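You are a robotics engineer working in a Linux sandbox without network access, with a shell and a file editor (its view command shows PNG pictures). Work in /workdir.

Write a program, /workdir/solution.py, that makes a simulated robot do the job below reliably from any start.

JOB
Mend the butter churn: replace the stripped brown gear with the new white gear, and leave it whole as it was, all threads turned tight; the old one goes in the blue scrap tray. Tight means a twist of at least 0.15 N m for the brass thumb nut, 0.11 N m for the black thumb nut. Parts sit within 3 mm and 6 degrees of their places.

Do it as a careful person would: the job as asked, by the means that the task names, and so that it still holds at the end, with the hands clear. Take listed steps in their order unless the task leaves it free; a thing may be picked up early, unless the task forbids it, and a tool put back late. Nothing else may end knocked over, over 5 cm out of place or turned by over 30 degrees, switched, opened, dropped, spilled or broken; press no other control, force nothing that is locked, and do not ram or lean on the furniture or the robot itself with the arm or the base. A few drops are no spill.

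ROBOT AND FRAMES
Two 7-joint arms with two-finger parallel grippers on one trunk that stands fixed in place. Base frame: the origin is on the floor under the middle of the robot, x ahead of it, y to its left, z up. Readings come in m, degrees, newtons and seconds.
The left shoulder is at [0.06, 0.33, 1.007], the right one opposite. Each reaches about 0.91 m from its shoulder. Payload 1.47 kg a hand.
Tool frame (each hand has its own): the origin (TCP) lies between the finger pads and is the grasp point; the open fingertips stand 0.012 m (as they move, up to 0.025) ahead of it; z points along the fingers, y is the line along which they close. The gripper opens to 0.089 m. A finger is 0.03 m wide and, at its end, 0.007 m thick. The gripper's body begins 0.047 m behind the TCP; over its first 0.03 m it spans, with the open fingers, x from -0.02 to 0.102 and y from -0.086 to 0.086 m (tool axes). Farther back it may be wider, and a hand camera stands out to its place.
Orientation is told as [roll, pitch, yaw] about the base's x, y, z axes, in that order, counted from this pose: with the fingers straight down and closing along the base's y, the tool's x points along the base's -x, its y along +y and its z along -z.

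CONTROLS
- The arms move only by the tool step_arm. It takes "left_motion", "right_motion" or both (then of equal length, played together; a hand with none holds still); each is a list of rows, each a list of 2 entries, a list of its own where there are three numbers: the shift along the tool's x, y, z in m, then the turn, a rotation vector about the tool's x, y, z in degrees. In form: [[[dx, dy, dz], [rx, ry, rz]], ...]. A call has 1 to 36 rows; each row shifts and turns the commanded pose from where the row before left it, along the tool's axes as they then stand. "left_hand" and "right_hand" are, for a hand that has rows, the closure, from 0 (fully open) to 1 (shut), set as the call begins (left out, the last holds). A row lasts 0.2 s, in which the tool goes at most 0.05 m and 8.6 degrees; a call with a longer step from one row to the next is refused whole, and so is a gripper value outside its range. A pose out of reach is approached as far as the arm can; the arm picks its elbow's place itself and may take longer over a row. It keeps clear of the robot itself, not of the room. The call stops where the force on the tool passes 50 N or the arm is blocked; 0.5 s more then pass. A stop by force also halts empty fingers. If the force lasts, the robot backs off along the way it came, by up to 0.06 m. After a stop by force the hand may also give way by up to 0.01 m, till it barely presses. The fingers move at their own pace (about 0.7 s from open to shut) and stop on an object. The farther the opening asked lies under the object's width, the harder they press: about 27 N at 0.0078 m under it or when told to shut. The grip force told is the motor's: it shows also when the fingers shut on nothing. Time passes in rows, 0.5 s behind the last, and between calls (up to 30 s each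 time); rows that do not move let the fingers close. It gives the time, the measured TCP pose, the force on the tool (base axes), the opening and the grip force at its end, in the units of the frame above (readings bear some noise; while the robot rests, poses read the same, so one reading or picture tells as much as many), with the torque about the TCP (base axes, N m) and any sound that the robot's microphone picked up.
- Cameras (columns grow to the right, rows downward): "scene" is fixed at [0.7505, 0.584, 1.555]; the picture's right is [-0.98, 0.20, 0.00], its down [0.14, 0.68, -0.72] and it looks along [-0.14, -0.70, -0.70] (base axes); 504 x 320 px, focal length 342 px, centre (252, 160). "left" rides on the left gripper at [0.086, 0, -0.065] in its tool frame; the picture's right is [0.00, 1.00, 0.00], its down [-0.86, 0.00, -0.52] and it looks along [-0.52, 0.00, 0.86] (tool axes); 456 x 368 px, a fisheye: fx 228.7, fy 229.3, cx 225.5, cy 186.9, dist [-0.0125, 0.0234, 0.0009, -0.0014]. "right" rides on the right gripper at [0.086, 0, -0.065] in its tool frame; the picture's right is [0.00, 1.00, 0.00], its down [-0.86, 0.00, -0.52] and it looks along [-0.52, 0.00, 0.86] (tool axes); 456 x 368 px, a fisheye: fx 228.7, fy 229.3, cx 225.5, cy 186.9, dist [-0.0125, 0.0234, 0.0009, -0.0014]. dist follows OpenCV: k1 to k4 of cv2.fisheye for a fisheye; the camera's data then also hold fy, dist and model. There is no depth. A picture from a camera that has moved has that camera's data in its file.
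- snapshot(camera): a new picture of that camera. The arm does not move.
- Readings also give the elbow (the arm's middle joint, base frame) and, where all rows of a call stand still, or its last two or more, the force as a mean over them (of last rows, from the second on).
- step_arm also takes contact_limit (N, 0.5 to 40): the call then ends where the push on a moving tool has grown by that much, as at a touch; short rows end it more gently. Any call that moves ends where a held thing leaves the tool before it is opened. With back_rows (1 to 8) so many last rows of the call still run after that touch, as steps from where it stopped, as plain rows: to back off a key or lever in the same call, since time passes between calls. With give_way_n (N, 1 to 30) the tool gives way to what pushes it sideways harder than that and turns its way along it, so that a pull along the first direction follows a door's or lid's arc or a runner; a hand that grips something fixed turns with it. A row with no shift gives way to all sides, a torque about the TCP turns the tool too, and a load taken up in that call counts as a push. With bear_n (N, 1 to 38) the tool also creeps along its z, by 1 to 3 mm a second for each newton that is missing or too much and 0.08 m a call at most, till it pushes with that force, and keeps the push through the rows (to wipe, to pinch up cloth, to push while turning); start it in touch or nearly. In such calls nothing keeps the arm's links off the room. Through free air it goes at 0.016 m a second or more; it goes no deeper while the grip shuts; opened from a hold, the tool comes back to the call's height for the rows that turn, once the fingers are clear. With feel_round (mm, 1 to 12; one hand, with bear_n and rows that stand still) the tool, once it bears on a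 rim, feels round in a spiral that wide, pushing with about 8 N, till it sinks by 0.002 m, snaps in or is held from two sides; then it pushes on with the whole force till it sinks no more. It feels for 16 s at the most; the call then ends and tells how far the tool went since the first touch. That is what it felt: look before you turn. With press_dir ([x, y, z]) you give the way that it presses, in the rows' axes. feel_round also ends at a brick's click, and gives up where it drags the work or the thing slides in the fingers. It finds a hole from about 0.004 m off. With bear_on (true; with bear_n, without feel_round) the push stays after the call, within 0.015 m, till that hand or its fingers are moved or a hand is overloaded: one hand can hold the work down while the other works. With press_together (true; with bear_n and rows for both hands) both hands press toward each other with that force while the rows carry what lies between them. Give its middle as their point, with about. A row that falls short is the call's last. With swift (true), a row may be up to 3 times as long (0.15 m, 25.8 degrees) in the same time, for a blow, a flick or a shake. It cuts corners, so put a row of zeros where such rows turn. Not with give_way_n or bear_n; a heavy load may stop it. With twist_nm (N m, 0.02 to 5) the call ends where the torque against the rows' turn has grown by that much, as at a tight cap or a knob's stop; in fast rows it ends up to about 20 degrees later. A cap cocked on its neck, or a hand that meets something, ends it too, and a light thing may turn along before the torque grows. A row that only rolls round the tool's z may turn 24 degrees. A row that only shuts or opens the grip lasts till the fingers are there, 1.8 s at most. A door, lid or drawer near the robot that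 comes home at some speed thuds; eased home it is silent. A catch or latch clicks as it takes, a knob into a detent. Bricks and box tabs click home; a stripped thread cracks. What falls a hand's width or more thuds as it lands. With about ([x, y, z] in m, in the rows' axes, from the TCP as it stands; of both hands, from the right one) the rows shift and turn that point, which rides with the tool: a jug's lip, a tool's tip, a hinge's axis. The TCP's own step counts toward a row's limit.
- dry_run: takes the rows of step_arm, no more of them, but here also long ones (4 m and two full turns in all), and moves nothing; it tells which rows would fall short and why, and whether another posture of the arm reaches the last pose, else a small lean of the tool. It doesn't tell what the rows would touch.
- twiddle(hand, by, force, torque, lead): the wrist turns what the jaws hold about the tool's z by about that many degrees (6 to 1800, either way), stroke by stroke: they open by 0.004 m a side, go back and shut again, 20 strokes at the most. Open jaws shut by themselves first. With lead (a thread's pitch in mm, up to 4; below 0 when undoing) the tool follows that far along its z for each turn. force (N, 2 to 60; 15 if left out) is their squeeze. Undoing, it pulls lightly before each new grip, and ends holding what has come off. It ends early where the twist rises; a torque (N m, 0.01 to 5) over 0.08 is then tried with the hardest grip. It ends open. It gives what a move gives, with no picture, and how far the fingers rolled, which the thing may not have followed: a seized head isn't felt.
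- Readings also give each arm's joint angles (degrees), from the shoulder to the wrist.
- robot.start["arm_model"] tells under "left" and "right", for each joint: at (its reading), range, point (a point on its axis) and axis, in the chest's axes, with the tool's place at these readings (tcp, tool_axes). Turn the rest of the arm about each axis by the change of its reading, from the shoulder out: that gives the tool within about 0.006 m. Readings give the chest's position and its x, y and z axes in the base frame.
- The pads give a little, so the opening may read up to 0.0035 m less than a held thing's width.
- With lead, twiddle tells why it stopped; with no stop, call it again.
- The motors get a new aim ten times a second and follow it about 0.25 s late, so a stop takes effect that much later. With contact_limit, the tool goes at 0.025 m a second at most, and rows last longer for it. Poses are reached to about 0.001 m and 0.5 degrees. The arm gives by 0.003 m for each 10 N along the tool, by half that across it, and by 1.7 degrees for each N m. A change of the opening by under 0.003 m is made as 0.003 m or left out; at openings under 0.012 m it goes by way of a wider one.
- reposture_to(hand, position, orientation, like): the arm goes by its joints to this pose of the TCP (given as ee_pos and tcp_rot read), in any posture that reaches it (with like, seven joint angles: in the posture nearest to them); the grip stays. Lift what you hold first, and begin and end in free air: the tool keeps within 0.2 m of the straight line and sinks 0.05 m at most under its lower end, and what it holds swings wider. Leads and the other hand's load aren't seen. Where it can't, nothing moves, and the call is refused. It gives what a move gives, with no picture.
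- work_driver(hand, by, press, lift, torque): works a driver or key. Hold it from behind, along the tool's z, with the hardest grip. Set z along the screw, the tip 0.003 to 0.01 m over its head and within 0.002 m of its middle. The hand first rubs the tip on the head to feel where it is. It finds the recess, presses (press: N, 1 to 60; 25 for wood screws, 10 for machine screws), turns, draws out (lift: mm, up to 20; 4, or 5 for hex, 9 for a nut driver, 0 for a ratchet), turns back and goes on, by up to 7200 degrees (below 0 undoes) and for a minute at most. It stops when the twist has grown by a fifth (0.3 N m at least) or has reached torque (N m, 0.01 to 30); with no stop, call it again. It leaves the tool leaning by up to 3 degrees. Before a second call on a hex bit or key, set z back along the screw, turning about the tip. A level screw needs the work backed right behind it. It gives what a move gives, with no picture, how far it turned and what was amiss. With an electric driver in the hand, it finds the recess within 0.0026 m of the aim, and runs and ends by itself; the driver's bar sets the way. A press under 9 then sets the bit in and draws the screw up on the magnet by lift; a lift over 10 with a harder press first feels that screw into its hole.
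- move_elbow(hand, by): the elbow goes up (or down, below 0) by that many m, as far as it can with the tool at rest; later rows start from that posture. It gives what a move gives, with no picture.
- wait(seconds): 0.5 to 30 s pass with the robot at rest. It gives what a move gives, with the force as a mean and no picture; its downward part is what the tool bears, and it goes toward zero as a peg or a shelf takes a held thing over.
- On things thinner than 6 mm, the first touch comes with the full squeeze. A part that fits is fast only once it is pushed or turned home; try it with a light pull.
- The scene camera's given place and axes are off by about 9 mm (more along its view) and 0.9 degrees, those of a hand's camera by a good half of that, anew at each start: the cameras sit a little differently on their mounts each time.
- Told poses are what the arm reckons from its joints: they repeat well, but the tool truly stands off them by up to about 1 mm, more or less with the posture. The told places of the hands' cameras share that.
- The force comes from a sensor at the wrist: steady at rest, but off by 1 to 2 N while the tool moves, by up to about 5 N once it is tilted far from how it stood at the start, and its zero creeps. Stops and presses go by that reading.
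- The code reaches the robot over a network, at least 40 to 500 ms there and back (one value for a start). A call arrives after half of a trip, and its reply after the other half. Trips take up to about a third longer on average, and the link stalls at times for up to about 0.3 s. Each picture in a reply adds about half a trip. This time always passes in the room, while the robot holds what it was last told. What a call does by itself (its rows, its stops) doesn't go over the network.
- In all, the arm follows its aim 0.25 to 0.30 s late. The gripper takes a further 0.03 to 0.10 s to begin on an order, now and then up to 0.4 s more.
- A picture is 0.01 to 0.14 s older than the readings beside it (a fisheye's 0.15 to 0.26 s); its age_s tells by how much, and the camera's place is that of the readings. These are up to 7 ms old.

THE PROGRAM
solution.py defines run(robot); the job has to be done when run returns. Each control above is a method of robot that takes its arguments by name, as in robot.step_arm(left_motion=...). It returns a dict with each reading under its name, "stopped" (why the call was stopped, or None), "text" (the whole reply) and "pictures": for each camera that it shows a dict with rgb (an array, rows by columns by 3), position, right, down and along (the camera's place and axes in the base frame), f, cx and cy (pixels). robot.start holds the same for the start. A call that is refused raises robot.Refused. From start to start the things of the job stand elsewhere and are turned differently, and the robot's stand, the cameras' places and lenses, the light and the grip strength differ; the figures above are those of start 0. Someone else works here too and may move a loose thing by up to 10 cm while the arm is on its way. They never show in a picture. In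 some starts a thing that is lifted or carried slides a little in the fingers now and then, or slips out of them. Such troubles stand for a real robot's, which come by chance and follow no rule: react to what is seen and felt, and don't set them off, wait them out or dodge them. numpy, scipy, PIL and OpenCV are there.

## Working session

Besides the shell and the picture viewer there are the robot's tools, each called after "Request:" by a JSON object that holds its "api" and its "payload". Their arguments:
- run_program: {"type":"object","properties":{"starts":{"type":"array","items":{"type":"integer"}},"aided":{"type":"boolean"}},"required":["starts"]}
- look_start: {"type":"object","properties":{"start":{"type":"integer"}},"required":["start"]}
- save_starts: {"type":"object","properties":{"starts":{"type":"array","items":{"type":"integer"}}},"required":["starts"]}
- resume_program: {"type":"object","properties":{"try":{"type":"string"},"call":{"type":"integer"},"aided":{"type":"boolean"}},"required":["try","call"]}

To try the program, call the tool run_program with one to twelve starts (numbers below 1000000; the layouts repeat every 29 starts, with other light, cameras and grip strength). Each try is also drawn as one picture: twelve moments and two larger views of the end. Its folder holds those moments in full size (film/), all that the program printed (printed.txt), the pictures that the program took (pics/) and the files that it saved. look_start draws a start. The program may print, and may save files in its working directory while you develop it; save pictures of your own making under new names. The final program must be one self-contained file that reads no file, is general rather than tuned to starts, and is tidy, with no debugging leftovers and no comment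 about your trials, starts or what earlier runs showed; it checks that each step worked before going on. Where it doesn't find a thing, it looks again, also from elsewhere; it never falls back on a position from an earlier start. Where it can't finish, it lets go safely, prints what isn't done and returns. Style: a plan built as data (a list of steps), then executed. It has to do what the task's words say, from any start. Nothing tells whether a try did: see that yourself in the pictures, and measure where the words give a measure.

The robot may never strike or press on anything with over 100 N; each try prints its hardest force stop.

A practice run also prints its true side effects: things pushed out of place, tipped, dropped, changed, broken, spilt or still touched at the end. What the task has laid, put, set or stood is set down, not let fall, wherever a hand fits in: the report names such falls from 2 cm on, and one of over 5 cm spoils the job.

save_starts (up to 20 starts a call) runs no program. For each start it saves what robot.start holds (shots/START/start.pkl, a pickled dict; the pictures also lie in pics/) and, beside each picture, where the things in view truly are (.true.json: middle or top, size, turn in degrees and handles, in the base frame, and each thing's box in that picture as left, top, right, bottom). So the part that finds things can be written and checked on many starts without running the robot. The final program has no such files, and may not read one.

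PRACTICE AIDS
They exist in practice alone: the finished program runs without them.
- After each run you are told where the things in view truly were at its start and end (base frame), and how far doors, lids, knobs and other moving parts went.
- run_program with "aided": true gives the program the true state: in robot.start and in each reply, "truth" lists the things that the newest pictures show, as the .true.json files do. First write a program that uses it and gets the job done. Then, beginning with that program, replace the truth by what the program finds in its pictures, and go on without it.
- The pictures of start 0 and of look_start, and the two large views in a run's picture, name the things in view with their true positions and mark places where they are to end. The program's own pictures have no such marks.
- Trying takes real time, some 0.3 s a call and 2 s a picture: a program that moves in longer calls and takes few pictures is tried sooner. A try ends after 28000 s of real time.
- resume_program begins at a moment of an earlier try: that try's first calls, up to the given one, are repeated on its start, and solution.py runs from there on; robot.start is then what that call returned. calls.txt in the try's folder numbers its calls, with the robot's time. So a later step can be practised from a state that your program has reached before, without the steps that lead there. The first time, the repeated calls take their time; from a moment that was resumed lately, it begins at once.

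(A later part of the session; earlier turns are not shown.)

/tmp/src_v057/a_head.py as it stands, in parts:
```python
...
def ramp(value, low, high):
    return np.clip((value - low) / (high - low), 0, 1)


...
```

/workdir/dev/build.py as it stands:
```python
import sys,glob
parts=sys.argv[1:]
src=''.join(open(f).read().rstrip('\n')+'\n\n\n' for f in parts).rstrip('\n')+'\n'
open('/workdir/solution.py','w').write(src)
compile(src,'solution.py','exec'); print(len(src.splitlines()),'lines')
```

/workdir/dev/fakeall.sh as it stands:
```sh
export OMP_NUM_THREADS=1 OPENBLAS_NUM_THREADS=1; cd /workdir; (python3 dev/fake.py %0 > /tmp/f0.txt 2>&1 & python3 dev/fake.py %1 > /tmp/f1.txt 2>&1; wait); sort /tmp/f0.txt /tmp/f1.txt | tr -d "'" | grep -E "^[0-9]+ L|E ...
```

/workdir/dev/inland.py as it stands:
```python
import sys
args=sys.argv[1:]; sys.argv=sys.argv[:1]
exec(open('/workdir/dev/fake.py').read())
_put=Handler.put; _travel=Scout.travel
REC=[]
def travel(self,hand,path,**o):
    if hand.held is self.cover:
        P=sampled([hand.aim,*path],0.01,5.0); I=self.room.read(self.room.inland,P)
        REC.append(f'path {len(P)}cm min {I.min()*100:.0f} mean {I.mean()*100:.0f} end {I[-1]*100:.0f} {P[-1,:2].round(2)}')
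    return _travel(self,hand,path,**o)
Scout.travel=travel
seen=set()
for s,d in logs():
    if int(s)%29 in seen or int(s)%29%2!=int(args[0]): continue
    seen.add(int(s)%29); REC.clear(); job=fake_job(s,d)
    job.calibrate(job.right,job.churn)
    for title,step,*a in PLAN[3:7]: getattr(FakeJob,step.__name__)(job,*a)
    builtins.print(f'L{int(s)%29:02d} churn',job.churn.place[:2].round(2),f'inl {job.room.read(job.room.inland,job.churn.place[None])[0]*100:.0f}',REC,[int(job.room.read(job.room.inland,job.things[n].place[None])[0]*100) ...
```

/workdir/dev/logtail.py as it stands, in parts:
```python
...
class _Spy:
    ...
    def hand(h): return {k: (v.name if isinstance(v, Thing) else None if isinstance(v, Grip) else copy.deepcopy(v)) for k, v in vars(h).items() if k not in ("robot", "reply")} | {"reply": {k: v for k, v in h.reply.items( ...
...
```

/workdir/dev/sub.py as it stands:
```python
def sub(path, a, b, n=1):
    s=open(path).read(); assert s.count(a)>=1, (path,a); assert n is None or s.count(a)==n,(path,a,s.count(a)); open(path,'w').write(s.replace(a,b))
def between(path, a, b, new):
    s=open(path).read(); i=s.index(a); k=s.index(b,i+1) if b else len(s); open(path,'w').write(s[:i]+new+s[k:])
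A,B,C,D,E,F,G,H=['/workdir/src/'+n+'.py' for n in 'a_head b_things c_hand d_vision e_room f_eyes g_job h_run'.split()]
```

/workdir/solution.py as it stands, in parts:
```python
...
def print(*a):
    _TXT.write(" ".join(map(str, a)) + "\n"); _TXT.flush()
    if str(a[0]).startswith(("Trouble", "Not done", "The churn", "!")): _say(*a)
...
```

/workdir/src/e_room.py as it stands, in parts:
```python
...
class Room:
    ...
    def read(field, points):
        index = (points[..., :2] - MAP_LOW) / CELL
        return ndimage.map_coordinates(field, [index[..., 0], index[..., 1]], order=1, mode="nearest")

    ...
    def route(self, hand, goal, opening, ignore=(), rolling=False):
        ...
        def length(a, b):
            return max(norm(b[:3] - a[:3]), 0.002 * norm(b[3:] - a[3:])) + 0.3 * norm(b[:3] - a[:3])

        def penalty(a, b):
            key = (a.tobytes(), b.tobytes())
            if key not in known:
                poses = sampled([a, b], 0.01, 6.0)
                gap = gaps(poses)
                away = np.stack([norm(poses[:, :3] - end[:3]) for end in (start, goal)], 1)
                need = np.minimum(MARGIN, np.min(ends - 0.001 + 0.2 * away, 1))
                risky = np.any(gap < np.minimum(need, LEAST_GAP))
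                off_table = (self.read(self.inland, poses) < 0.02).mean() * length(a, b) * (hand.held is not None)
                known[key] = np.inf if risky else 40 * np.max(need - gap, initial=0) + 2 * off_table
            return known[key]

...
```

View /tmp/m.png

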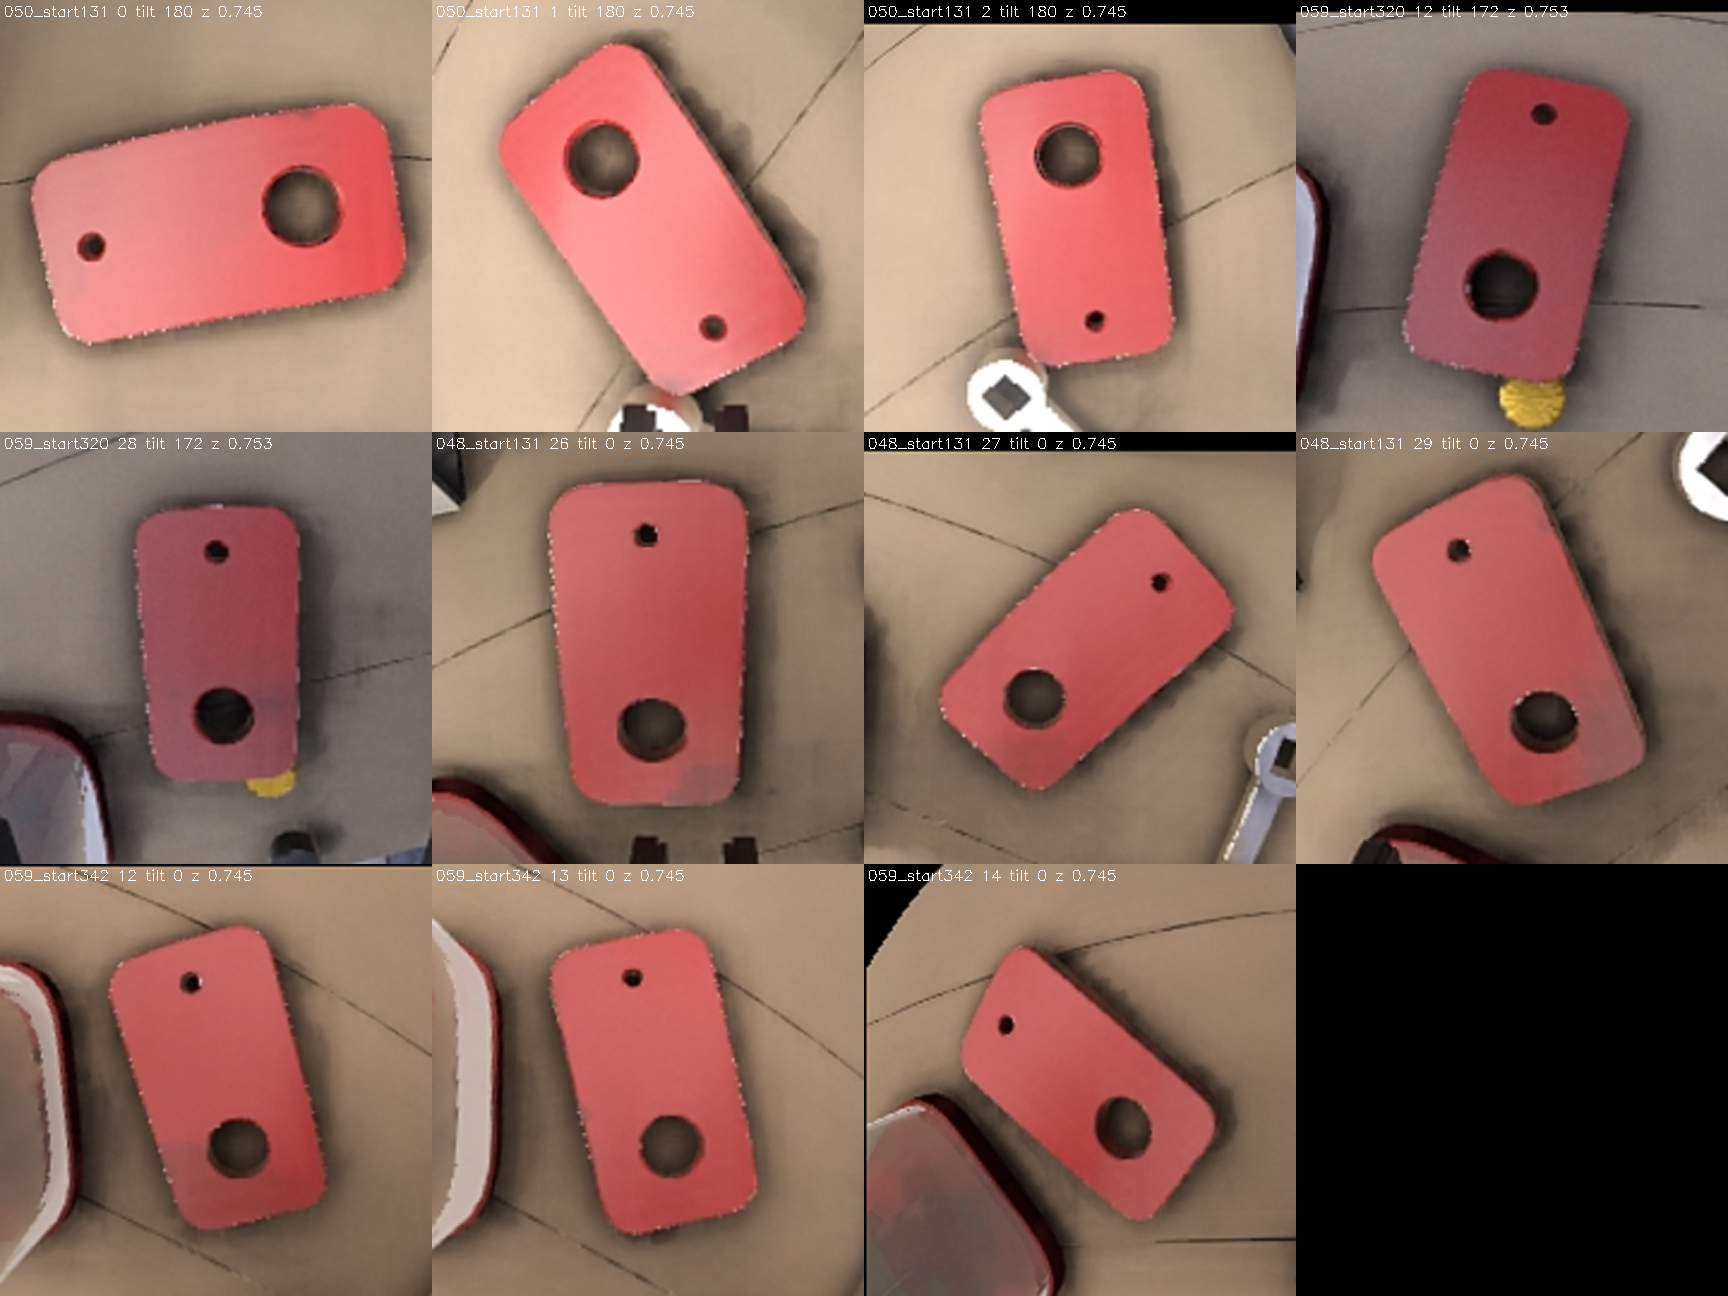

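```bash
cd /workdir; rm -rf /tmp/src_pre; cp -r src /tmp/src_pre; cat > /tmp/e.py <<'E'
exec(open('dev/sub.py').read())
sub(E,'''                off_table = (self.read(self.inland, poses) < 0.02).mean() * length(a, b) * (hand.held is not None)
                known[key] = np.inf if risky else 40 * np.max(need - gap, initial=0) + 2 * off_table
''','''                by_edge = ramp(self.read(self.inland, poses), 0.12, 0.0).mean() * length(a, b) * bool(hand.held)
                known[key] = np.inf if risky else 40 * np.max(need - gap, initial=0) + 3 * by_edge
''')
E
python3 /tmp/e.py; export OMP_NUM_THREADS=1 OPENBLAS_NUM_THREADS=1; cat /tmp/i0.txt /tmp/i1.txt | sort | tr -d "'" > /tmp/before.txt; (python3 dev/inland.py 0 > /tmp/i0.txt 2>&1 & python3 dev/inland.py 1 > /tmp/i1.txt 2>&1; wait); sort /tmp/i0.txt /tmp/i1.txt | tr -d "'" > /tmp/after.txt; diff /tmp/before.txt /tmp/after.txt | grep '^[<>]' | sort -k2,2 -s
```

```text
< L00 churn [ 0.62 -0.22] inl 9 [path 40cm min 9 mean 14 end 15 [ 0.76 -0.36]] [6, 17, 6]
> L00 churn [ 0.62 -0.22] inl 9 [path 41cm min 9 mean 15 end 15 [ 0.76 -0.36]] [6, 16, 6]
< L01 churn [ 0.7 -0.2] inl 14 [path 43cm min 7 mean 9 end 7 [0.64 0.05]] [5, 8, 16]
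> L01 churn [ 0.7 -0.2] inl 14 [path 45cm min 8 mean 10 end 8 [0.64 0.05]] [5, 8, 15]
< L02 churn [ 0.72 -0.35] inl 19 [path 38cm min 8 mean 12 end 8 [ 0.61 -0.19]] [15, 8, 9]
> L02 churn [ 0.72 -0.35] inl 19 [path 38cm min 8 mean 12 end 8 [ 0.61 -0.19]] [15, 7, 9]
< L03 churn [ 0.62 -0.15] inl 9 [path 46cm min 9 mean 16 end 19 [ 0.74 -0.29]] [6, 17, 12]
> L03 churn [ 0.62 -0.15] inl 9 [path 46cm min 9 mean 16 end 19 [ 0.74 -0.29]] [6, 16, 12]
< L04 churn [ 0.67 -0.25] inl 15 [path 45cm min 11 mean 13 end 15 [ 0.67 -0.04]] [5, 10, 2]
> L04 churn [ 0.67 -0.25] inl 15 [path 45cm min 11 mean 13 end 15 [ 0.67 -0.04]] [5, 10, 3]
< L05 churn [ 0.67 -0.22] inl 10 [path 41cm min 5 mean 6 end 9 [ 0.66 -0.01]] [7, 10, 14]
> L05 churn [ 0.67 -0.22] inl 10 [path 42cm min 9 mean 9 end 9 [ 0.65 -0.01]] [7, 10, 14]
< L06 churn [ 0.7  -0.23] inl 18 [path 44cm min 4 mean 9 end 7 [0.59 0.02]] [3, 9, 4]
> L06 churn [ 0.7  -0.23] inl 18 [path 47cm min 8 mean 11 end 8 [0.6  0.02]] [3, 8, 4]
< L07 churn [ 0.69 -0.24] inl 13 [path 46cm min 5 mean 8 end 8 [0.64 0.02]] [9, 15, 5]
> L07 churn [ 0.69 -0.24] inl 13 [path 47cm min 8 mean 10 end 8 [0.64 0.02]] [9, 15, 5]
< L08 churn [ 0.66 -0.13] inl 14 [path 43cm min 8 mean 10 end 8 [0.61 0.1 ]] [9, 16, 5]
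> L08 churn [ 0.66 -0.13] inl 14 [path 43cm min 8 mean 10 end 8 [0.61 0.1 ]] [9, 16, 4]
< L09 churn [ 0.68 -0.23] inl 11 [path 46cm min 5 mean 7 end 5 [0.62 0.06]] [5, 15, 5]
> L09 churn [ 0.68 -0.23] inl 11 [path 48cm min 5 mean 8 end 5 [0.62 0.07]] [5, 15, 5]
< L10 churn [ 0.67 -0.15] inl 15 [path 43cm min 6 mean 7 end 6 [ 0.58 -0.26]] [11, 15, 5]
> L10 churn [ 0.67 -0.15] inl 15 [path 44cm min 6 mean 8 end 6 [ 0.58 -0.26]] [11, 15, 5]
< L11 churn [ 0.61 -0.13] inl 9 [path 53cm min 5 mean 7 end 10 [ 0.62 -0.46]] [6, 15, 13]
> L11 churn [ 0.61 -0.13] inl 9 [path 56cm min 9 mean 10 end 11 [ 0.63 -0.46]] [6, 14, 13]
< L13 churn [ 0.67 -0.08] inl 14 [path 51cm min 6 mean 12 end 14 [ 0.73 -0.41]] [15, 10, 8]
> L13 churn [ 0.67 -0.08] inl 14 [path 54cm min 11 mean 14 end 14 [ 0.73 -0.42]] [15, 9, 8]
< L15 churn [ 0.65 -0.17] inl 13 [path 49cm min 9 mean 10 end 9 [ 0.73 -0.29]] [10, 15, 5]
> L15 churn [ 0.65 -0.17] inl 13 [path 49cm min 9 mean 12 end 9 [ 0.73 -0.3 ]] [10, 15, 5]
< L16 churn [ 0.68 -0.15] inl 16 [path 53cm min 7 mean 12 end 19 [ 0.72 -0.51]] [10, 13, 18]
> L16 churn [ 0.68 -0.15] inl 16 [path 54cm min 16 mean 16 end 19 [ 0.71 -0.5 ]] [10, 13, 18]
< L17 churn [ 0.72 -0.2 ] inl 15 [path 42cm min 7 mean 9 end 7 [0.64 0.02]] [10, 15, 5]
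> L17 churn [ 0.72 -0.2 ] inl 15 [path 42cm min 7 mean 9 end 7 [0.64 0.02]] [9, 15, 5]
< L18 churn [ 0.7  -0.23] inl 18 [path 37cm min 6 mean 9 end 6 [ 0.58 -0.13]] [15, 12, 7]
> L18 churn [ 0.7  -0.23] inl 18 [path 39cm min 6 mean 10 end 6 [ 0.58 -0.13]] [14, 12, 7]
< L19 churn [ 0.68 -0.28] inl 15 [path 43cm min 4 mean 8 end 8 [ 0.61 -0.04]] [10, 15, 5]
> L19 churn [ 0.68 -0.28] inl 15 [path 44cm min 8 mean 11 end 8 [ 0.61 -0.04]] [10, 15, 5]
< L20 churn [ 0.69 -0.13] inl 13 [path 40cm min 3 mean 6 end 6 [0.63 0.05]] [8, 15, 4]
> L20 churn [ 0.69 -0.13] inl 13 [path 44cm min 6 mean 8 end 6 [0.63 0.05]] [8, 15, 4]
< L21 churn [ 0.69 -0.17] inl 17 [path 53cm min 12 mean 13 end 12 [ 0.65 -0.58]] [6, 19, 6]
> L21 churn [ 0.69 -0.17] inl 17 [path 53cm min 12 mean 13 end 12 [ 0.65 -0.58]] [5, 19, 6]
< L22 churn [ 0.67 -0.06] inl 14 [path 54cm min 6 mean 10 end 14 [ 0.67 -0.44]] [8, 9, 17]
> L22 churn [ 0.67 -0.06] inl 14 [path 57cm min 14 mean 14 end 14 [ 0.67 -0.44]] [8, 9, 17]
< L23 churn [ 0.65 -0.13] inl 13 [path 46cm min 13 mean 16 end 15 [ 0.76 -0.25]] [10, 17, 6]
> L23 churn [ 0.65 -0.13] inl 13 [path 46cm min 13 mean 16 end 14 [ 0.76 -0.25]] [10, 17, 5]
< L24 churn [ 0.66 -0.05] inl 10 [path 50cm min 6 mean 12 end 17 [ 0.76 -0.32]] [7, 10, 15]
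> L24 churn [ 0.66 -0.05] inl 10 [path 48cm min 10 mean 15 end 17 [ 0.76 -0.32]] [7, 10, 15]
< L28 churn [ 0.63 -0.15] inl 11 [path 51cm min 9 mean 10 end 13 [ 0.65 -0.46]] [7, 17, 5]
> L28 churn [ 0.63 -0.15] inl 11 [path 52cm min 11 mean 12 end 13 [ 0.66 -0.46]] [7, 17, 5]
```

```bash
cd /workdir; time bash dev/fakeall.sh | cut -c1-200
```

```text
30 L1 ok [Er43>21, Er-6>17, brown:l0/22, white:l16/30, Er28>4] rows 1028 least 0.018 15s
31 L2 ok [brown:r8/30, white:r45/24, Er53>30, Er30>6] rows 946 least 0.026 9s
32 L3 ok [brown:l16/30, white:r8/13] rows 1088 least 0.046 14s
33 L4 ok [Er39>20, brown:l0/30, white:r31/30, Er28>11, Er11>-6] rows 1047 least 0.006 16s
34 L5 ok [brown:l16/30, white:r31/29] rows 1015 least 0.028 13s
35 L6 ok [Er19>-1, Er13>27, brown:l45/30, El-1>-20, white:l0/30, Er19>-1, Er-8>6] rows 1135 least 0.017 17s
36 L7 ok [Er49>32, Er32>15, brown:l0/30, churn[ 0.  0. 30.], white:r45/18, Er-71>-55, churn[  0.0001   0.     -30.    ]] rows 1179 least 0.022 14s
37 L8 ok [Er46>33, brown:l8/30, white:l8/30] rows 1109 least 0.022 12s
38 L9 ok [Er42>26, Er26>11, brown:l8/30, white:l16/30] rows 1016 least 0.017 12s
39 L10 ok [Er46>33, Er12>-1, Er-1>-14, Er-2>19, brown:l16/30, white:l0/30, Er17>3, Er3>-12, Er-9>5] rows 1027 least 0.010 13s
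40 L11 ok [brown:l0/29, Er24>8, Er8>-8] rows 1051 least 0.017 14s
41 L12 ok [brown:l16/30, white:r8/30, Er36>12, Er12>-12] rows 1090 least 0.017 10s
42 L13 ok [brown:l31/30] rows 1006 least 0.095 9s
43 L14 ok [Er29>7, Er7>-15] rows 780 least 0.015 6s
44 L15 ok [brown:l0/30, white:l0/30, Er31>8, Er8>-14] rows 1049 least 0.009 12s
45 L16 ok [] rows 859 least 0.073 8s
46 L17 ok [Er51>33, Er33>15, brown:l16/30, churn[-0.04 -0.05  0.  ], white:r45+/19, churn[0.0399 0.05   0.    ]] rows 1156 least 0.018 13s
47 L18 ok [brown:l0/30, Er38>19, Er19>-1] rows 1039 least 0.012 11s
48 L19 ok [brown:l0/30, white:l24/30] rows 1070 least 0.013 12s
49 L20 ok [Er46>23, Er29>14, Er-13>-0, Er-0>13, brown:l24/20, white:l24/30, white:r0/9, Er28>10, Er10>-8, Er-8>-26, Er-39>-19, Er-19>1, Er1>20] rows 1048 least 0.007 24s
50 L21 ok [Er48>24, brown:r24/30] rows 921 least 0.025 7s
51 L22 ok [brown:l0/30] rows 937 least 0.021 9s
52 L23 ok [brown:l0/30, white:l31/30, Er34>17] rows 1088 least 0.018 11s
53 L24 ok [Er36>22, Er22>8, Er9>14, brown:l0/30, white:l31/30] rows 1032 least 0.022 13s
54 L25 ok [brown:l38/30, white:r16/30, Er63>42, Er42>22] rows 1029 least 0.018 12s
55 L26 ok [Er39>19, Er19>-1, brown:l8/30, white:r16/30] rows 1050 least 0.015 9s
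56 L27 ok [Er38>24, Er24>9, brown:r16/30] rows 910 least 0.028 10s
57 L28 ok [brown:r24/30, white:r24/30] rows 928 least 0.047 12s
58 L0 ok [brown:r8/30, white:l38/30] rows 1006 least 0.015 14s
real	3m5.861s
user	5m52.869s
sys	0m1.268s
```

```bash
cd /workdir; python3 dev/build.py src/*.py; awk 'length>120' solution.py; wc -l solution.py; python3 -m pyflakes solution.py 2>&1 | head; python3 - <<'E'
import ast,re,collections
s=open('/workdir/solution.py').read(); t=ast.parse(s)
names=set()
for n in ast.walk(t):
    if isinstance(n,(ast.FunctionDef,ast.ClassDef)): names.add(n.name)
    if isinstance(n,ast.Name) and isinstance(n.ctx,ast.Store): names.add(n.id)
    if isinstance(n,ast.Attribute) and isinstance(n.ctx,ast.Store): names.add(n.attr)
    if isinstance(n,ast.arg): names.add(n.arg)
print([n for n in names if len(re.findall(r'\b'+n+r'\b',s))<2])
E
grep -n -i -E "open\(|pickle|truth|debug|start [0-9]|trial|TODO" solution.py
```

```text
1756 lines
1756 solution.py
python3.13: No module named pyflakes
['run']
```

```bash
cd /workdir; python3 dev/build.py src/*.py; cp solution.py dev/keep/clean_v060.py; rm -rf /tmp/src_v060; cp -r src /tmp/src_v060; md5sum solution.py; tail -22 solution.py; grep -c "" solution.py
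```

```text
1756 lines
1a98182021655f5ea7a8220ecc1f23dd  solution.py
ATTEMPTS = 6


def attempt(job, title, step, *arguments):
    """Tells whether a step went through."""
    try:
        step(job, *arguments)
        return True
    except Exception as trouble:
        print(f"Trouble at '{title}': {trouble}")
        return False


def run(robot):
    job = Job(robot)
    for number, entry in enumerate(PLAN):
        if not any(attempt(job, entry[0], Job.recover) and attempt(job, *entry) for _ in range(ATTEMPTS)):
            for closing in WIND_UP:
                attempt(job, *closing)
            print("Not done:", "; ".join(title for title, *_ in PLAN[number:]))
            return
    print("The churn is mended.")
1756
```

Request:
{"api": "run_program", "payload": {"starts": [1024,1025,1026,1027,1028,1029,1030,1031,1032,1033,1034,1035]}}

```text
start 1024: the program ran to its end; ended at 1052 s after 460 calls; force stops 0; side effects: none; picture: runs/060_start1024/film.png
truly, at the start (base frame, m): butter churn middle [0.69, -0.202, 0.855], turned -102.0 degrees; new white gear middle [0.784, 0.1, 0.77], turned -91.0 degrees; gear cover middle [0.682, -0.241, 0.917], turned -102.0 degrees; churn crank middle [0.67, -0.296, 0.963], turned -102.0 degrees; brass thumb nut middle [0.69, -0.204, 0.929], turned -102.0 degrees; black thumb nut middle [0.677, -0.265, 0.969], turned -102.0 degrees; stripped brown gear middle [0.677, -0.265, 0.93], turned -102.0 degrees; churn scrap top [0.71, 0.285, 0.744], turned -95.0 degrees
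truly, at the end (base frame, m): butter churn middle [0.691, -0.2, 0.855], turned -104.0 degrees; new white gear middle [0.676, -0.263, 0.93], turned 163.0 degrees; gear cover middle [0.682, -0.239, 0.917], turned -105.0 degrees; churn crank middle [0.668, -0.293, 0.963], turned -107.0 degrees; brass thumb nut middle [0.691, -0.202, 0.929], turned 133.0 degrees; black thumb nut middle [0.676, -0.263, 0.969], turned -4.0 degrees; stripped brown gear middle [0.71, 0.284, 0.774], turned -29.0 degrees; churn scrap top [0.71, 0.285, 0.744], turned -95.0 degrees
Trouble at 'screw on the brass nut': the brass nut has slipped out of the right hand
The churn is mended.

start 1025: the program ran to its end; ended at 1173 s after 465 calls; force stops 0; side effects: none; picture: runs/060_start1025/film.png
truly, at the start (base frame, m): butter churn middle [0.67, -0.117, 0.855], turned -84.0 degrees; new white gear middle [0.612, 0.147, 0.77], turned -83.0 degrees; gear cover middle [0.674, -0.157, 0.917], turned -84.0 degrees; churn crank middle [0.679, -0.213, 0.963], turned -84.0 degrees; brass thumb nut middle [0.67, -0.119, 0.929], turned -84.0 degrees; black thumb nut middle [0.676, -0.181, 0.969], turned -84.0 degrees; stripped brown gear middle [0.676, -0.181, 0.93], turned -84.0 degrees; churn scrap top [0.822, 0.266, 0.744], turned -96.0 degrees
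truly, at the end (base frame, m): butter churn middle [0.67, -0.117, 0.855], turned -84.0 degrees; new white gear middle [0.677, -0.181, 0.93], turned -173.0 degrees; gear cover middle [0.675, -0.156, 0.917], turned -83.0 degrees; churn crank middle [0.682, -0.212, 0.964], turned -83.0 degrees; brass thumb nut middle [0.67, -0.119, 0.929], turned -67.0 degrees; black thumb nut middle [0.677, -0.181, 0.969], turned 20.0 degrees; stripped brown gear middle [0.821, 0.267, 0.774], turned -5.0 degrees; churn scrap top [0.822, 0.266, 0.744], turned -96.0 degrees
The churn is mended.

start 1026: the program ran to its end; ended at 1077 s after 423 calls; force stops 0; side effects: none; picture: runs/060_start1026/film.png
truly, at the start (base frame, m): butter churn middle [0.605, -0.101, 0.855], turned -87.0 degrees; new white gear middle [0.731, -0.204, 0.77], turned 178.0 degrees; gear cover middle [0.607, -0.141, 0.917], turned -87.0 degrees; churn crank middle [0.609, -0.197, 0.963], turned -87.0 degrees; brass thumb nut middle [0.605, -0.103, 0.929], turned -87.0 degrees; black thumb nut middle [0.608, -0.166, 0.969], turned -87.0 degrees; stripped brown gear middle [0.608, -0.166, 0.93], turned -87.0 degrees; churn scrap top [0.602, 0.197, 0.744], turned -85.0 degrees
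truly, at the end (base frame, m): butter churn middle [0.605, -0.101, 0.855], turned -87.0 degrees; new white gear middle [0.609, -0.165, 0.93], turned -89.0 degrees; gear cover middle [0.607, -0.139, 0.917], turned -87.0 degrees; churn crank middle [0.61, -0.196, 0.963], turned -89.0 degrees; brass thumb nut middle [0.605, -0.102, 0.929], turned 124.0 degrees; black thumb nut middle [0.608, -0.165, 0.969], turned 10.0 degrees; stripped brown gear middle [0.602, 0.197, 0.774], turned -31.0 degrees; churn scrap top [0.602, 0.197, 0.744], turned -85.0 degrees; blue scrap tray middle [0.602, 0.197, 0.751], turned -85.0 degrees
The churn is mended.

start 1027: the program ran to its end; ended at 990 s after 429 calls; force stops 0; side effects: none; picture: runs/060_start1027/film.png
truly, at the start (base frame, m): butter churn middle [0.696, -0.318, 0.855], turned -98.0 degrees; new white gear middle [0.72, 0.01, 0.77], turned 23.0 degrees; gear cover middle [0.691, -0.357, 0.917], turned -98.0 degrees; churn crank middle [0.684, -0.413, 0.963], turned -98.0 degrees; brass thumb nut middle [0.696, -0.319, 0.929], turned -98.0 degrees; black thumb nut middle [0.688, -0.382, 0.969], turned -98.0 degrees; stripped brown gear middle [0.688, -0.382, 0.93], turned -98.0 degrees; churn scrap top [0.762, 0.192, 0.744], turned -104.0 degrees
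truly, at the end (base frame, m): butter churn middle [0.699, -0.317, 0.855], turned -100.0 degrees; new white gear middle [0.688, -0.381, 0.93], turned -12.0 degrees; gear cover middle [0.692, -0.356, 0.917], turned -100.0 degrees; churn crank middle [0.682, -0.412, 0.964], turned -102.0 degrees; brass thumb nut middle [0.699, -0.319, 0.929], turned 176.0 degrees; black thumb nut middle [0.687, -0.381, 0.969], turned 6.0 degrees; stripped brown gear middle [0.762, 0.193, 0.774], turned 27.0 degrees; churn scrap top [0.762, 0.192, 0.744], turned -104.0 degrees
truly, parts that move: wheelie bin lid turns from 0 (shut) to 110 (open) degrees: -0 at the start, -0 to -0 on the way, -0 at the end
Trouble at 'fit the cover': the cover has slipped out of the right hand
The churn is mended.

start 1028: the program ran to its end; ended at 953 s after 411 calls; force stops 0; side effects: none; picture: runs/060_start1028/film.png
truly, at the start (base frame, m): butter churn middle [0.66, -0.048, 0.855], turned -73.0 degrees; new white gear middle [0.623, -0.21, 0.77], turned -142.0 degrees; gear cover middle [0.672, -0.086, 0.917], turned -73.0 degrees; churn crank middle [0.688, -0.14, 0.963], turned -73.0 degrees; brass thumb nut middle [0.661, -0.05, 0.929], turned -73.0 degrees; black thumb nut middle [0.679, -0.11, 0.969], turned -73.0 degrees; stripped brown gear middle [0.679, -0.11, 0.93], turned -73.0 degrees; churn scrap top [0.812, 0.171, 0.744], turned -108.0 degrees
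truly, at the end (base frame, m): butter churn middle [0.66, -0.048, 0.855], turned -73.0 degrees; new white gear middle [0.679, -0.11, 0.93], turned -76.0 degrees; gear cover middle [0.671, -0.085, 0.917], turned -73.0 degrees; churn crank middle [0.687, -0.14, 0.963], turned -76.0 degrees; brass thumb nut middle [0.66, -0.049, 0.929], turned -163.0 degrees; black thumb nut middle [0.678, -0.11, 0.969], turned -152.0 degrees; stripped brown gear middle [0.813, 0.169, 0.774], turned -13.0 degrees; churn scrap top [0.812, 0.171, 0.744], turned -108.0 degrees
truly, parts that move: wheelie bin lid turns from 0 (shut) to 110 (open) degrees: -0 at the start, -0 to -0 on the way, -0 at the end
Trouble at 'put the brown gear in the tray': the left hand has missed the brown gear
The churn is mended.

start 1029: the program ran to its end; ended at 974 s after 430 calls; force stops 0; side effects: none; picture: runs/060_start1029/film.png
truly, at the start (base frame, m): butter churn middle [0.693, -0.165, 0.855], turned -134.0 degrees; new white gear middle [0.59, -0.391, 0.77], turned -30.0 degrees; gear cover middle [0.665, -0.194, 0.917], turned -134.0 degrees; churn crank middle [0.626, -0.234, 0.963], turned -134.0 degrees; brass thumb nut middle [0.692, -0.166, 0.929], turned -134.0 degrees; black thumb nut middle [0.648, -0.212, 0.969], turned -134.0 degrees; stripped brown gear middle [0.648, -0.212, 0.93], turned -134.0 degrees; churn scrap top [0.629, 0.104, 0.744], turned -122.0 degrees
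truly, at the end (base frame, m): butter churn middle [0.694, -0.165, 0.855], turned -134.0 degrees; new white gear middle [0.649, -0.211, 0.93], turned -46.0 degrees; gear cover middle [0.667, -0.193, 0.917], turned -135.0 degrees; churn crank middle [0.627, -0.234, 0.963], turned -136.0 degrees; brass thumb nut middle [0.693, -0.166, 0.929], turned 59.0 degrees; black thumb nut middle [0.649, -0.211, 0.969], turned 145.0 degrees; stripped brown gear middle [0.627, 0.104, 0.774], turned -105.0 degrees; churn scrap top [0.629, 0.104, 0.744], turned -122.0 degrees
The churn is mended.

start 1030: the program ran to its end; ended at 1026 s after 456 calls; force stops 0; side effects: none; picture: runs/060_start1030/film.png
truly, at the start (base frame, m): butter churn middle [0.644, -0.141, 0.855], turned -76.0 degrees; new white gear middle [0.671, 0.094, 0.77], turned -156.0 degrees; gear cover middle [0.654, -0.179, 0.917], turned -76.0 degrees; churn crank middle [0.668, -0.234, 0.963], turned -76.0 degrees; brass thumb nut middle [0.645, -0.142, 0.929], turned -76.0 degrees; black thumb nut middle [0.66, -0.203, 0.969], turned -76.0 degrees; stripped brown gear middle [0.66, -0.203, 0.93], turned -76.0 degrees; churn scrap top [0.646, 0.209, 0.744], turned -79.0 degrees
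truly, at the end (base frame, m): butter churn middle [0.645, -0.14, 0.855], turned -76.0 degrees; new white gear middle [0.661, -0.203, 0.93], turned -167.0 degrees; gear cover middle [0.654, -0.178, 0.917], turned -76.0 degrees; churn crank middle [0.669, -0.233, 0.963], turned -78.0 degrees; brass thumb nut middle [0.646, -0.142, 0.929], turned -166.0 degrees; black thumb nut middle [0.661, -0.203, 0.969], turned 22.0 degrees; stripped brown gear middle [0.647, 0.208, 0.774], turned -47.0 degrees; churn scrap top [0.646, 0.209, 0.744], turned -79.0 degrees
The churn is mended.

start 1031: the program ran to its end; ended at 961 s after 404 calls; force stops 0; side effects: none; picture: runs/060_start1031/film.png
truly, at the start (base frame, m): butter churn middle [0.689, -0.119, 0.855], turned -102.0 degrees; new white gear middle [0.748, -0.271, 0.77], turned 83.0 degrees; gear cover middle [0.681, -0.157, 0.917], turned -102.0 degrees; churn crank middle [0.669, -0.213, 0.963], turned -102.0 degrees; brass thumb nut middle [0.689, -0.12, 0.929], turned -102.0 degrees; black thumb nut middle [0.676, -0.182, 0.969], turned -102.0 degrees; stripped brown gear middle [0.676, -0.182, 0.93], turned -102.0 degrees; churn scrap top [0.625, 0.078, 0.744], turned -58.0 degrees
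truly, at the end (base frame, m): butter churn middle [0.69, -0.119, 0.855], turned -104.0 degrees; new white gear middle [0.675, -0.181, 0.93], turned 74.0 degrees; gear cover middle [0.681, -0.158, 0.917], turned -105.0 degrees; churn crank middle [0.667, -0.212, 0.963], turned -106.0 degrees; black thumb nut middle [0.675, -0.181, 0.969], turned -176.0 degrees; stripped brown gear middle [0.627, 0.078, 0.774], turned -38.0 degrees; churn scrap top [0.625, 0.078, 0.744], turned -58.0 degrees
Trouble at 'put the brown gear in the tray': the brown gear has slipped out of the right hand
Trouble at 'fit the cover': the right hand has missed the cover
The churn is mended.

start 1032: the program ran to its end; ended at 1043 s after 442 calls; force stops 0; side effects: none; picture: runs/060_start1032/film.png
truly, at the start (base frame, m): butter churn middle [0.724, -0.166, 0.855], turned -103.0 degrees; new white gear middle [0.853, -0.109, 0.77], turned 47.0 degrees; gear cover middle [0.715, -0.205, 0.917], turned -103.0 degrees; churn crank middle [0.703, -0.26, 0.963], turned -103.0 degrees; brass thumb nut middle [0.723, -0.167, 0.929], turned -103.0 degrees; black thumb nut middle [0.71, -0.229, 0.969], turned -103.0 degrees; stripped brown gear middle [0.71, -0.229, 0.93], turned -103.0 degrees; churn scrap top [0.717, 0.314, 0.744], turned -105.0 degrees
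truly, at the end (base frame, m): butter churn middle [0.721, -0.165, 0.855], turned -101.0 degrees; new white gear middle [0.709, -0.229, 0.93], turned 77.0 degrees; gear cover middle [0.714, -0.204, 0.917], turned -101.0 degrees; churn crank middle [0.703, -0.259, 0.963], turned -104.0 degrees; brass thumb nut middle [0.721, -0.167, 0.929], turned 164.0 degrees; black thumb nut middle [0.709, -0.229, 0.969], turned -2.0 degrees; stripped brown gear middle [0.717, 0.313, 0.774], turned -46.0 degrees; churn scrap top [0.717, 0.314, 0.744], turned -105.0 degrees
truly, parts that move: wheelie bin lid turns from 0 (shut) to 110 (open) degrees: -0 at the start, -0 to -0 on the way, -0 at the end
Trouble at 'put the brown gear in the tray': the left hand has missed the brown gear
The churn is mended.

start 1033: the program ran to its end; ended at 936 s after 399 calls; force stops 0; side effects: none; picture: runs/060_start1033/film.png
truly, at the start (base frame, m): butter churn middle [0.692, -0.2, 0.855], turned -83.0 degrees; new white gear middle [0.665, -0.011, 0.77], turned 115.0 degrees; gear cover middle [0.697, -0.239, 0.917], turned -83.0 degrees; churn crank middle [0.704, -0.295, 0.963], turned -83.0 degrees; brass thumb nut middle [0.692, -0.202, 0.929], turned -83.0 degrees; black thumb nut middle [0.7, -0.264, 0.969], turned -83.0 degrees; stripped brown gear middle [0.7, -0.264, 0.93], turned -83.0 degrees; churn scrap top [0.638, 0.26, 0.744], turned -108.0 degrees
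truly, at the end (base frame, m): butter churn middle [0.693, -0.198, 0.855], turned -84.0 degrees; new white gear middle [0.7, -0.262, 0.93], turned 94.0 degrees; gear cover middle [0.697, -0.237, 0.917], turned -83.0 degrees; churn crank middle [0.703, -0.293, 0.963], turned -87.0 degrees; brass thumb nut middle [0.693, -0.199, 0.929], turned 5.0 degrees; black thumb nut middle [0.7, -0.262, 0.969], turned 17.0 degrees; stripped brown gear middle [0.638, 0.259, 0.774], turned -37.0 degrees; churn scrap top [0.638, 0.26, 0.744], turned -108.0 degrees
The churn is mended.

start 1034: the program ran to its end; ended at 553 s after 264 calls; force stops 0; side effects: churn cover nut on the floor; picture: runs/060_start1034/film.png
truly, at the start (base frame, m): butter churn middle [0.682, -0.247, 0.855], turned -99.0 degrees; new white gear middle [0.808, 0.037, 0.77], turned 47.0 degrees; gear cover middle [0.676, -0.286, 0.917], turned -99.0 degrees; churn crank middle [0.667, -0.342, 0.963], turned -99.0 degrees; brass thumb nut middle [0.682, -0.248, 0.929], turned -99.0 degrees; black thumb nut middle [0.672, -0.311, 0.969], turned -99.0 degrees; stripped brown gear middle [0.672, -0.311, 0.93], turned -99.0 degrees; churn scrap top [0.652, 0.159, 0.744], turned -78.0 degrees; blue scrap tray middle [0.652, 0.159, 0.751], turned -78.0 degrees
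truly, at the end (base frame, m): butter churn middle [0.682, -0.247, 0.855], turned -98.0 degrees; new white gear middle [0.808, 0.037, 0.77], turned 47.0 degrees; gear cover middle [0.676, -0.286, 0.917], turned -98.0 degrees; churn crank middle [0.703, -0.43, 0.762], turned 151.0 degrees; brass thumb nut middle [0.222, 0.537, 0.012], turned -44.0 degrees; black thumb nut middle [0.625, -0.446, 0.748], turned 141.0 degrees; stripped brown gear middle [0.672, -0.311, 0.93], turned -97.0 degrees; churn scrap top [0.652, 0.159, 0.744], turned -78.0 degrees
Trouble at 'take off the brass nut': the brass nut has slipped out of the right hand
Trouble at 'take off the brass nut': the brass nut is nowhere to be seen
Trouble at 'take off the brass nut': the right hand has no clear way
Trouble at 'take off the brass nut': the right hand has no clear way
Trouble at 'take off the brass nut': the right hand has no clear way
Trouble at 'take off the brass nut': the right hand has no clear way
Trouble at 'take the hands away': the right hand has no clear way
Not done: take off the brass nut; take off the cover; put the brown gear in the tray; fit the white gear; stand the churn where it stood; fit the cover; screw on the brass nut; fit the crank; screw on the black nut; stand the churn where it stood; point the crank as it was; take the hands away

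start 1035: the program ran to its end; ended at 1070 s after 428 calls; force stops 0; side effects: none; picture: runs/060_start1035/film.png
truly, at the start (base frame, m): butter churn middle [0.69, -0.098, 0.855], turned -87.0 degrees; new white gear middle [0.776, 0.141, 0.77], turned 130.0 degrees; gear cover middle [0.692, -0.137, 0.917], turned -87.0 degrees; churn crank middle [0.694, -0.193, 0.963], turned -87.0 degrees; brass thumb nut middle [0.69, -0.099, 0.929], turned -87.0 degrees; black thumb nut middle [0.693, -0.162, 0.969], turned -87.0 degrees; stripped brown gear middle [0.693, -0.162, 0.93], turned -87.0 degrees; churn scrap top [0.696, 0.36, 0.744], turned -75.0 degrees
truly, at the end (base frame, m): butter churn middle [0.692, -0.091, 0.855], turned -93.0 degrees; new white gear middle [0.688, -0.156, 0.93], turned 173.0 degrees; gear cover middle [0.689, -0.131, 0.917], turned -94.0 degrees; churn crank middle [0.685, -0.187, 0.963], turned -97.0 degrees; brass thumb nut middle [0.692, -0.093, 0.929], turned -155.0 degrees; stripped brown gear middle [0.696, 0.36, 0.774], turned -92.0 degrees; churn scrap top [0.696, 0.36, 0.744], turned -75.0 degrees
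The churn is mended.
```

View /workdir/runs/060_start1034/film.png

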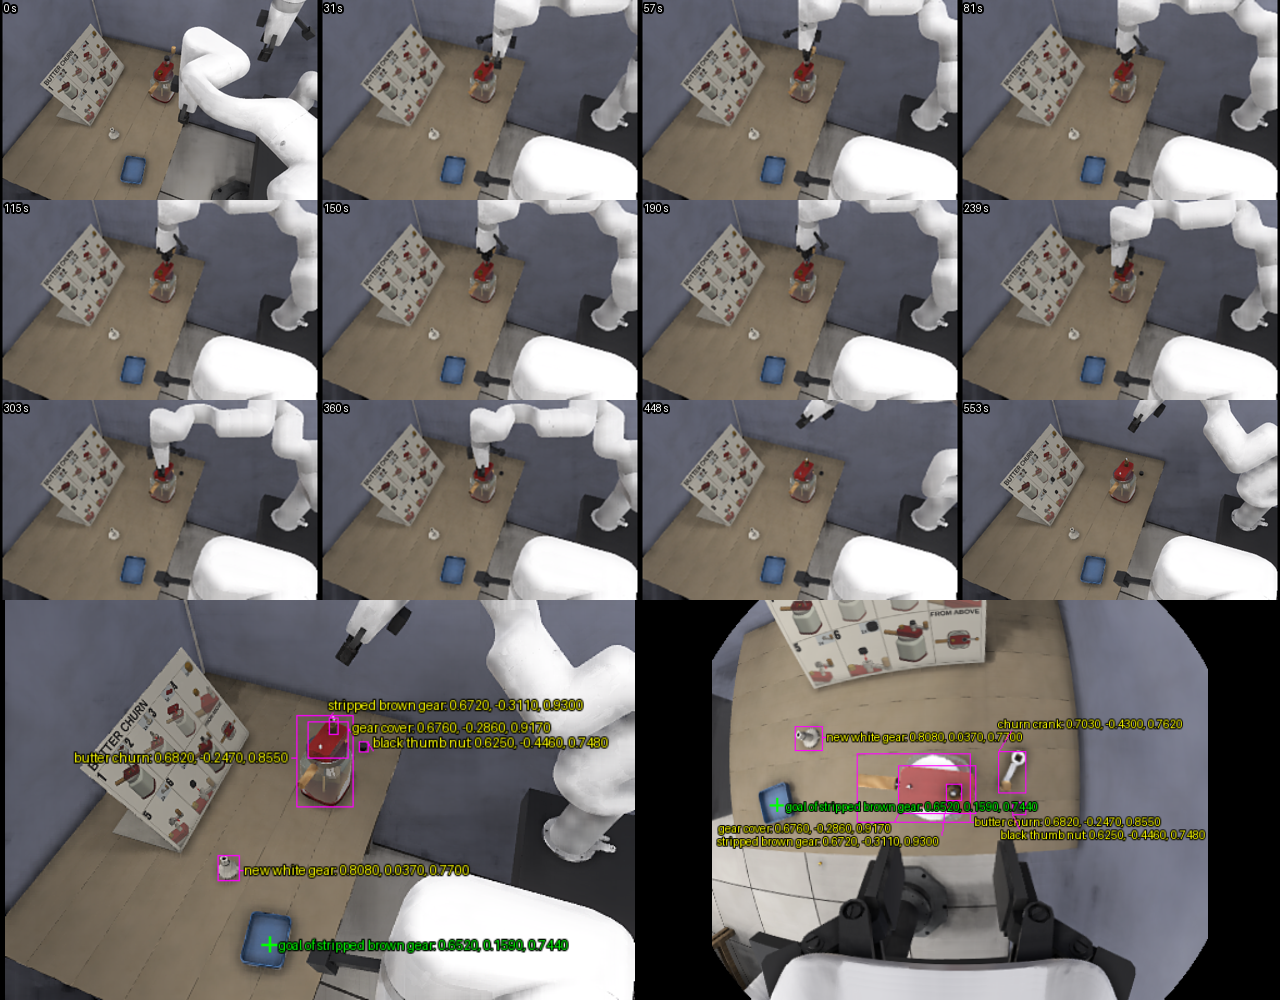

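```bash
cd /workdir; sed -n 150,270p runs/060_start1034/calls.txt | cut -c1-220 | head -120; ls runs/060_start1034/pics | tr '\n' ' '
```

```text
150 376.4 s step_arm
151 379.9 s step_arm
152 381.3 s step_arm
153 383.4 s step_arm
154 391.4 s step_arm
155 395.2 s step_arm
156 396.4 s step_arm
157 399.6 s step_arm
158 401.1 s step_arm
159 403.1 s step_arm
160 408.2 s step_arm
161 408.4 s snapshot
162 411.5 s step_arm
163 411.7 s snapshot
164 414.6 s step_arm
165 414.8 s snapshot
166 417.7 s step_arm
167 417.9 s snapshot
168 420.6 s step_arm
169 420.8 s snapshot
170 423.5 s step_arm
171 423.8 s snapshot
172 426.4 s step_arm
173 426.6 s snapshot
174 429.9 s step_arm
175 430.1 s snapshot
176 432.8 s step_arm
177 433.0 s snapshot
178 435.9 s step_arm
179 436.2 s snapshot
180 439.1 s step_arm
181 439.3 s snapshot
182 441.9 s step_arm
183 442.1 s snapshot
184 444.9 s step_arm
185 445.1 s snapshot
186 447.8 s step_arm
187 448.0 s snapshot
188 449.5 s reposture_to
189 451.6 s step_arm
190 453.0 s reposture_to
191 454.9 s step_arm
192 455.2 s snapshot
193 458.7 s step_arm
194 459.0 s snapshot
195 462.1 s step_arm
196 462.2 s snapshot
197 465.1 s step_arm
198 465.3 s snapshot
199 468.2 s step_arm
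200 468.5 s snapshot
201 471.0 s step_arm
202 471.2 s snapshot
203 474.0 s step_arm
204 474.3 s snapshot
205 476.9 s step_arm
206 477.1 s snapshot
207 479.6 s reposture_to
208 480.6 s reposture_to
209 481.6 s reposture_to
210 483.4 s reposture_to
211 484.5 s reposture_to
212 485.5 s reposture_to
213 486.8 s reposture_to
214 487.9 s reposture_to
215 489.2 s step_arm
216 490.7 s reposture_to
217 491.7 s reposture_to
218 493.5 s reposture_to
219 494.5 s reposture_to
220 495.8 s step_arm
221 497.2 s reposture_to
222 498.3 s reposture_to
223 499.6 s reposture_to
224 500.6 s reposture_to
225 501.9 s reposture_to
226 503.0 s reposture_to
227 504.5 s step_arm
228 506.2 s reposture_to
229 507.3 s reposture_to
230 508.7 s step_arm
231 510.0 s reposture_to
232 511.0 s reposture_to
233 512.3 s reposture_to
234 513.4 s reposture_to
235 514.7 s step_arm
236 516.1 s reposture_to
237 517.2 s reposture_to
238 519.0 s reposture_to
239 520.1 s reposture_to
240 521.4 s reposture_to
241 522.4 s reposture_to
242 523.7 s step_arm
243 525.1 s reposture_to
244 526.1 s reposture_to
245 527.4 s reposture_to
246 528.5 s reposture_to
247 529.8 s step_arm
248 531.2 s reposture_to
249 532.7 s reposture_to
250 534.0 s reposture_to
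251 535.0 s reposture_to
252 536.3 s reposture_to
253 537.9 s step_arm
254 539.2 s reposture_to
255 540.6 s reposture_to
256 542.0 s step_arm
257 543.3 s reposture_to
258 544.7 s reposture_to
259 546.0 s step_arm
260 547.4 s step_arm
261 548.7 s reposture_to
262 550.0 s reposture_to
263 551.3 s reposture_to
264 552.6 s step_arm
000_left.json 000_left.png 000_right.json 000_right.png 000_scene.json 000_scene.png 005_right.json 005_right.png 007_right.json 007_right.png 010_right.json 010_right.png 013_right.json 013_right.png 015_right.json 015_right.png 018_right.json 018_right.png 020_right.json 020_right.png 028_right.json 028_right.png 031_right.json 031_right.png 107_right.json 107_right.png 119_right.json 119_right.png 197_right.json 197_right.png 199_right.json 199_right.png 201_right.json 201_right.png 203_right.json 203_right.png 205_right.json 205_right.png 208_right.json 208_right.png 210_right.json 210_right.png 212_right.json 212_right.png 214_right.json 214_right.png 216_right.json 216_right.png 218_right.json 218_right.png 220_right.json 220_right.png 222_right.json 222_right.png 225_right.json 225_right.png 230_right.json 230_right.png 232_right.json 232_right.png 234_right.json 234_right.png 236_right.json 236_right.png 238_right.json 238_right.png 240_right.json 240_right.png 243_right.json 243_right.png 245_right.json 245_right.png 
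```

```bash
cd /workdir; python3 - <<'E'
import cv2,glob,numpy as np
ims=[]
for s in (1031,1035):
    f=sorted(glob.glob(f'runs/060_start{s}/pics/*_right.png'))[-1]
    im=cv2.imread(f); im=cv2.resize(im[:260],None,fx=2,fy=2,interpolation=cv2.INTER_CUBIC); cv2.putText(im,f[5:],(5,18),0,0.6,(255,255,255),1); ims.append(im)
cv2.imwrite('/tmp/m.png',np.hstack(ims))
E
python3 dev/build.py src/*.py dev/logtail.py
```

```text
1842 lines
```

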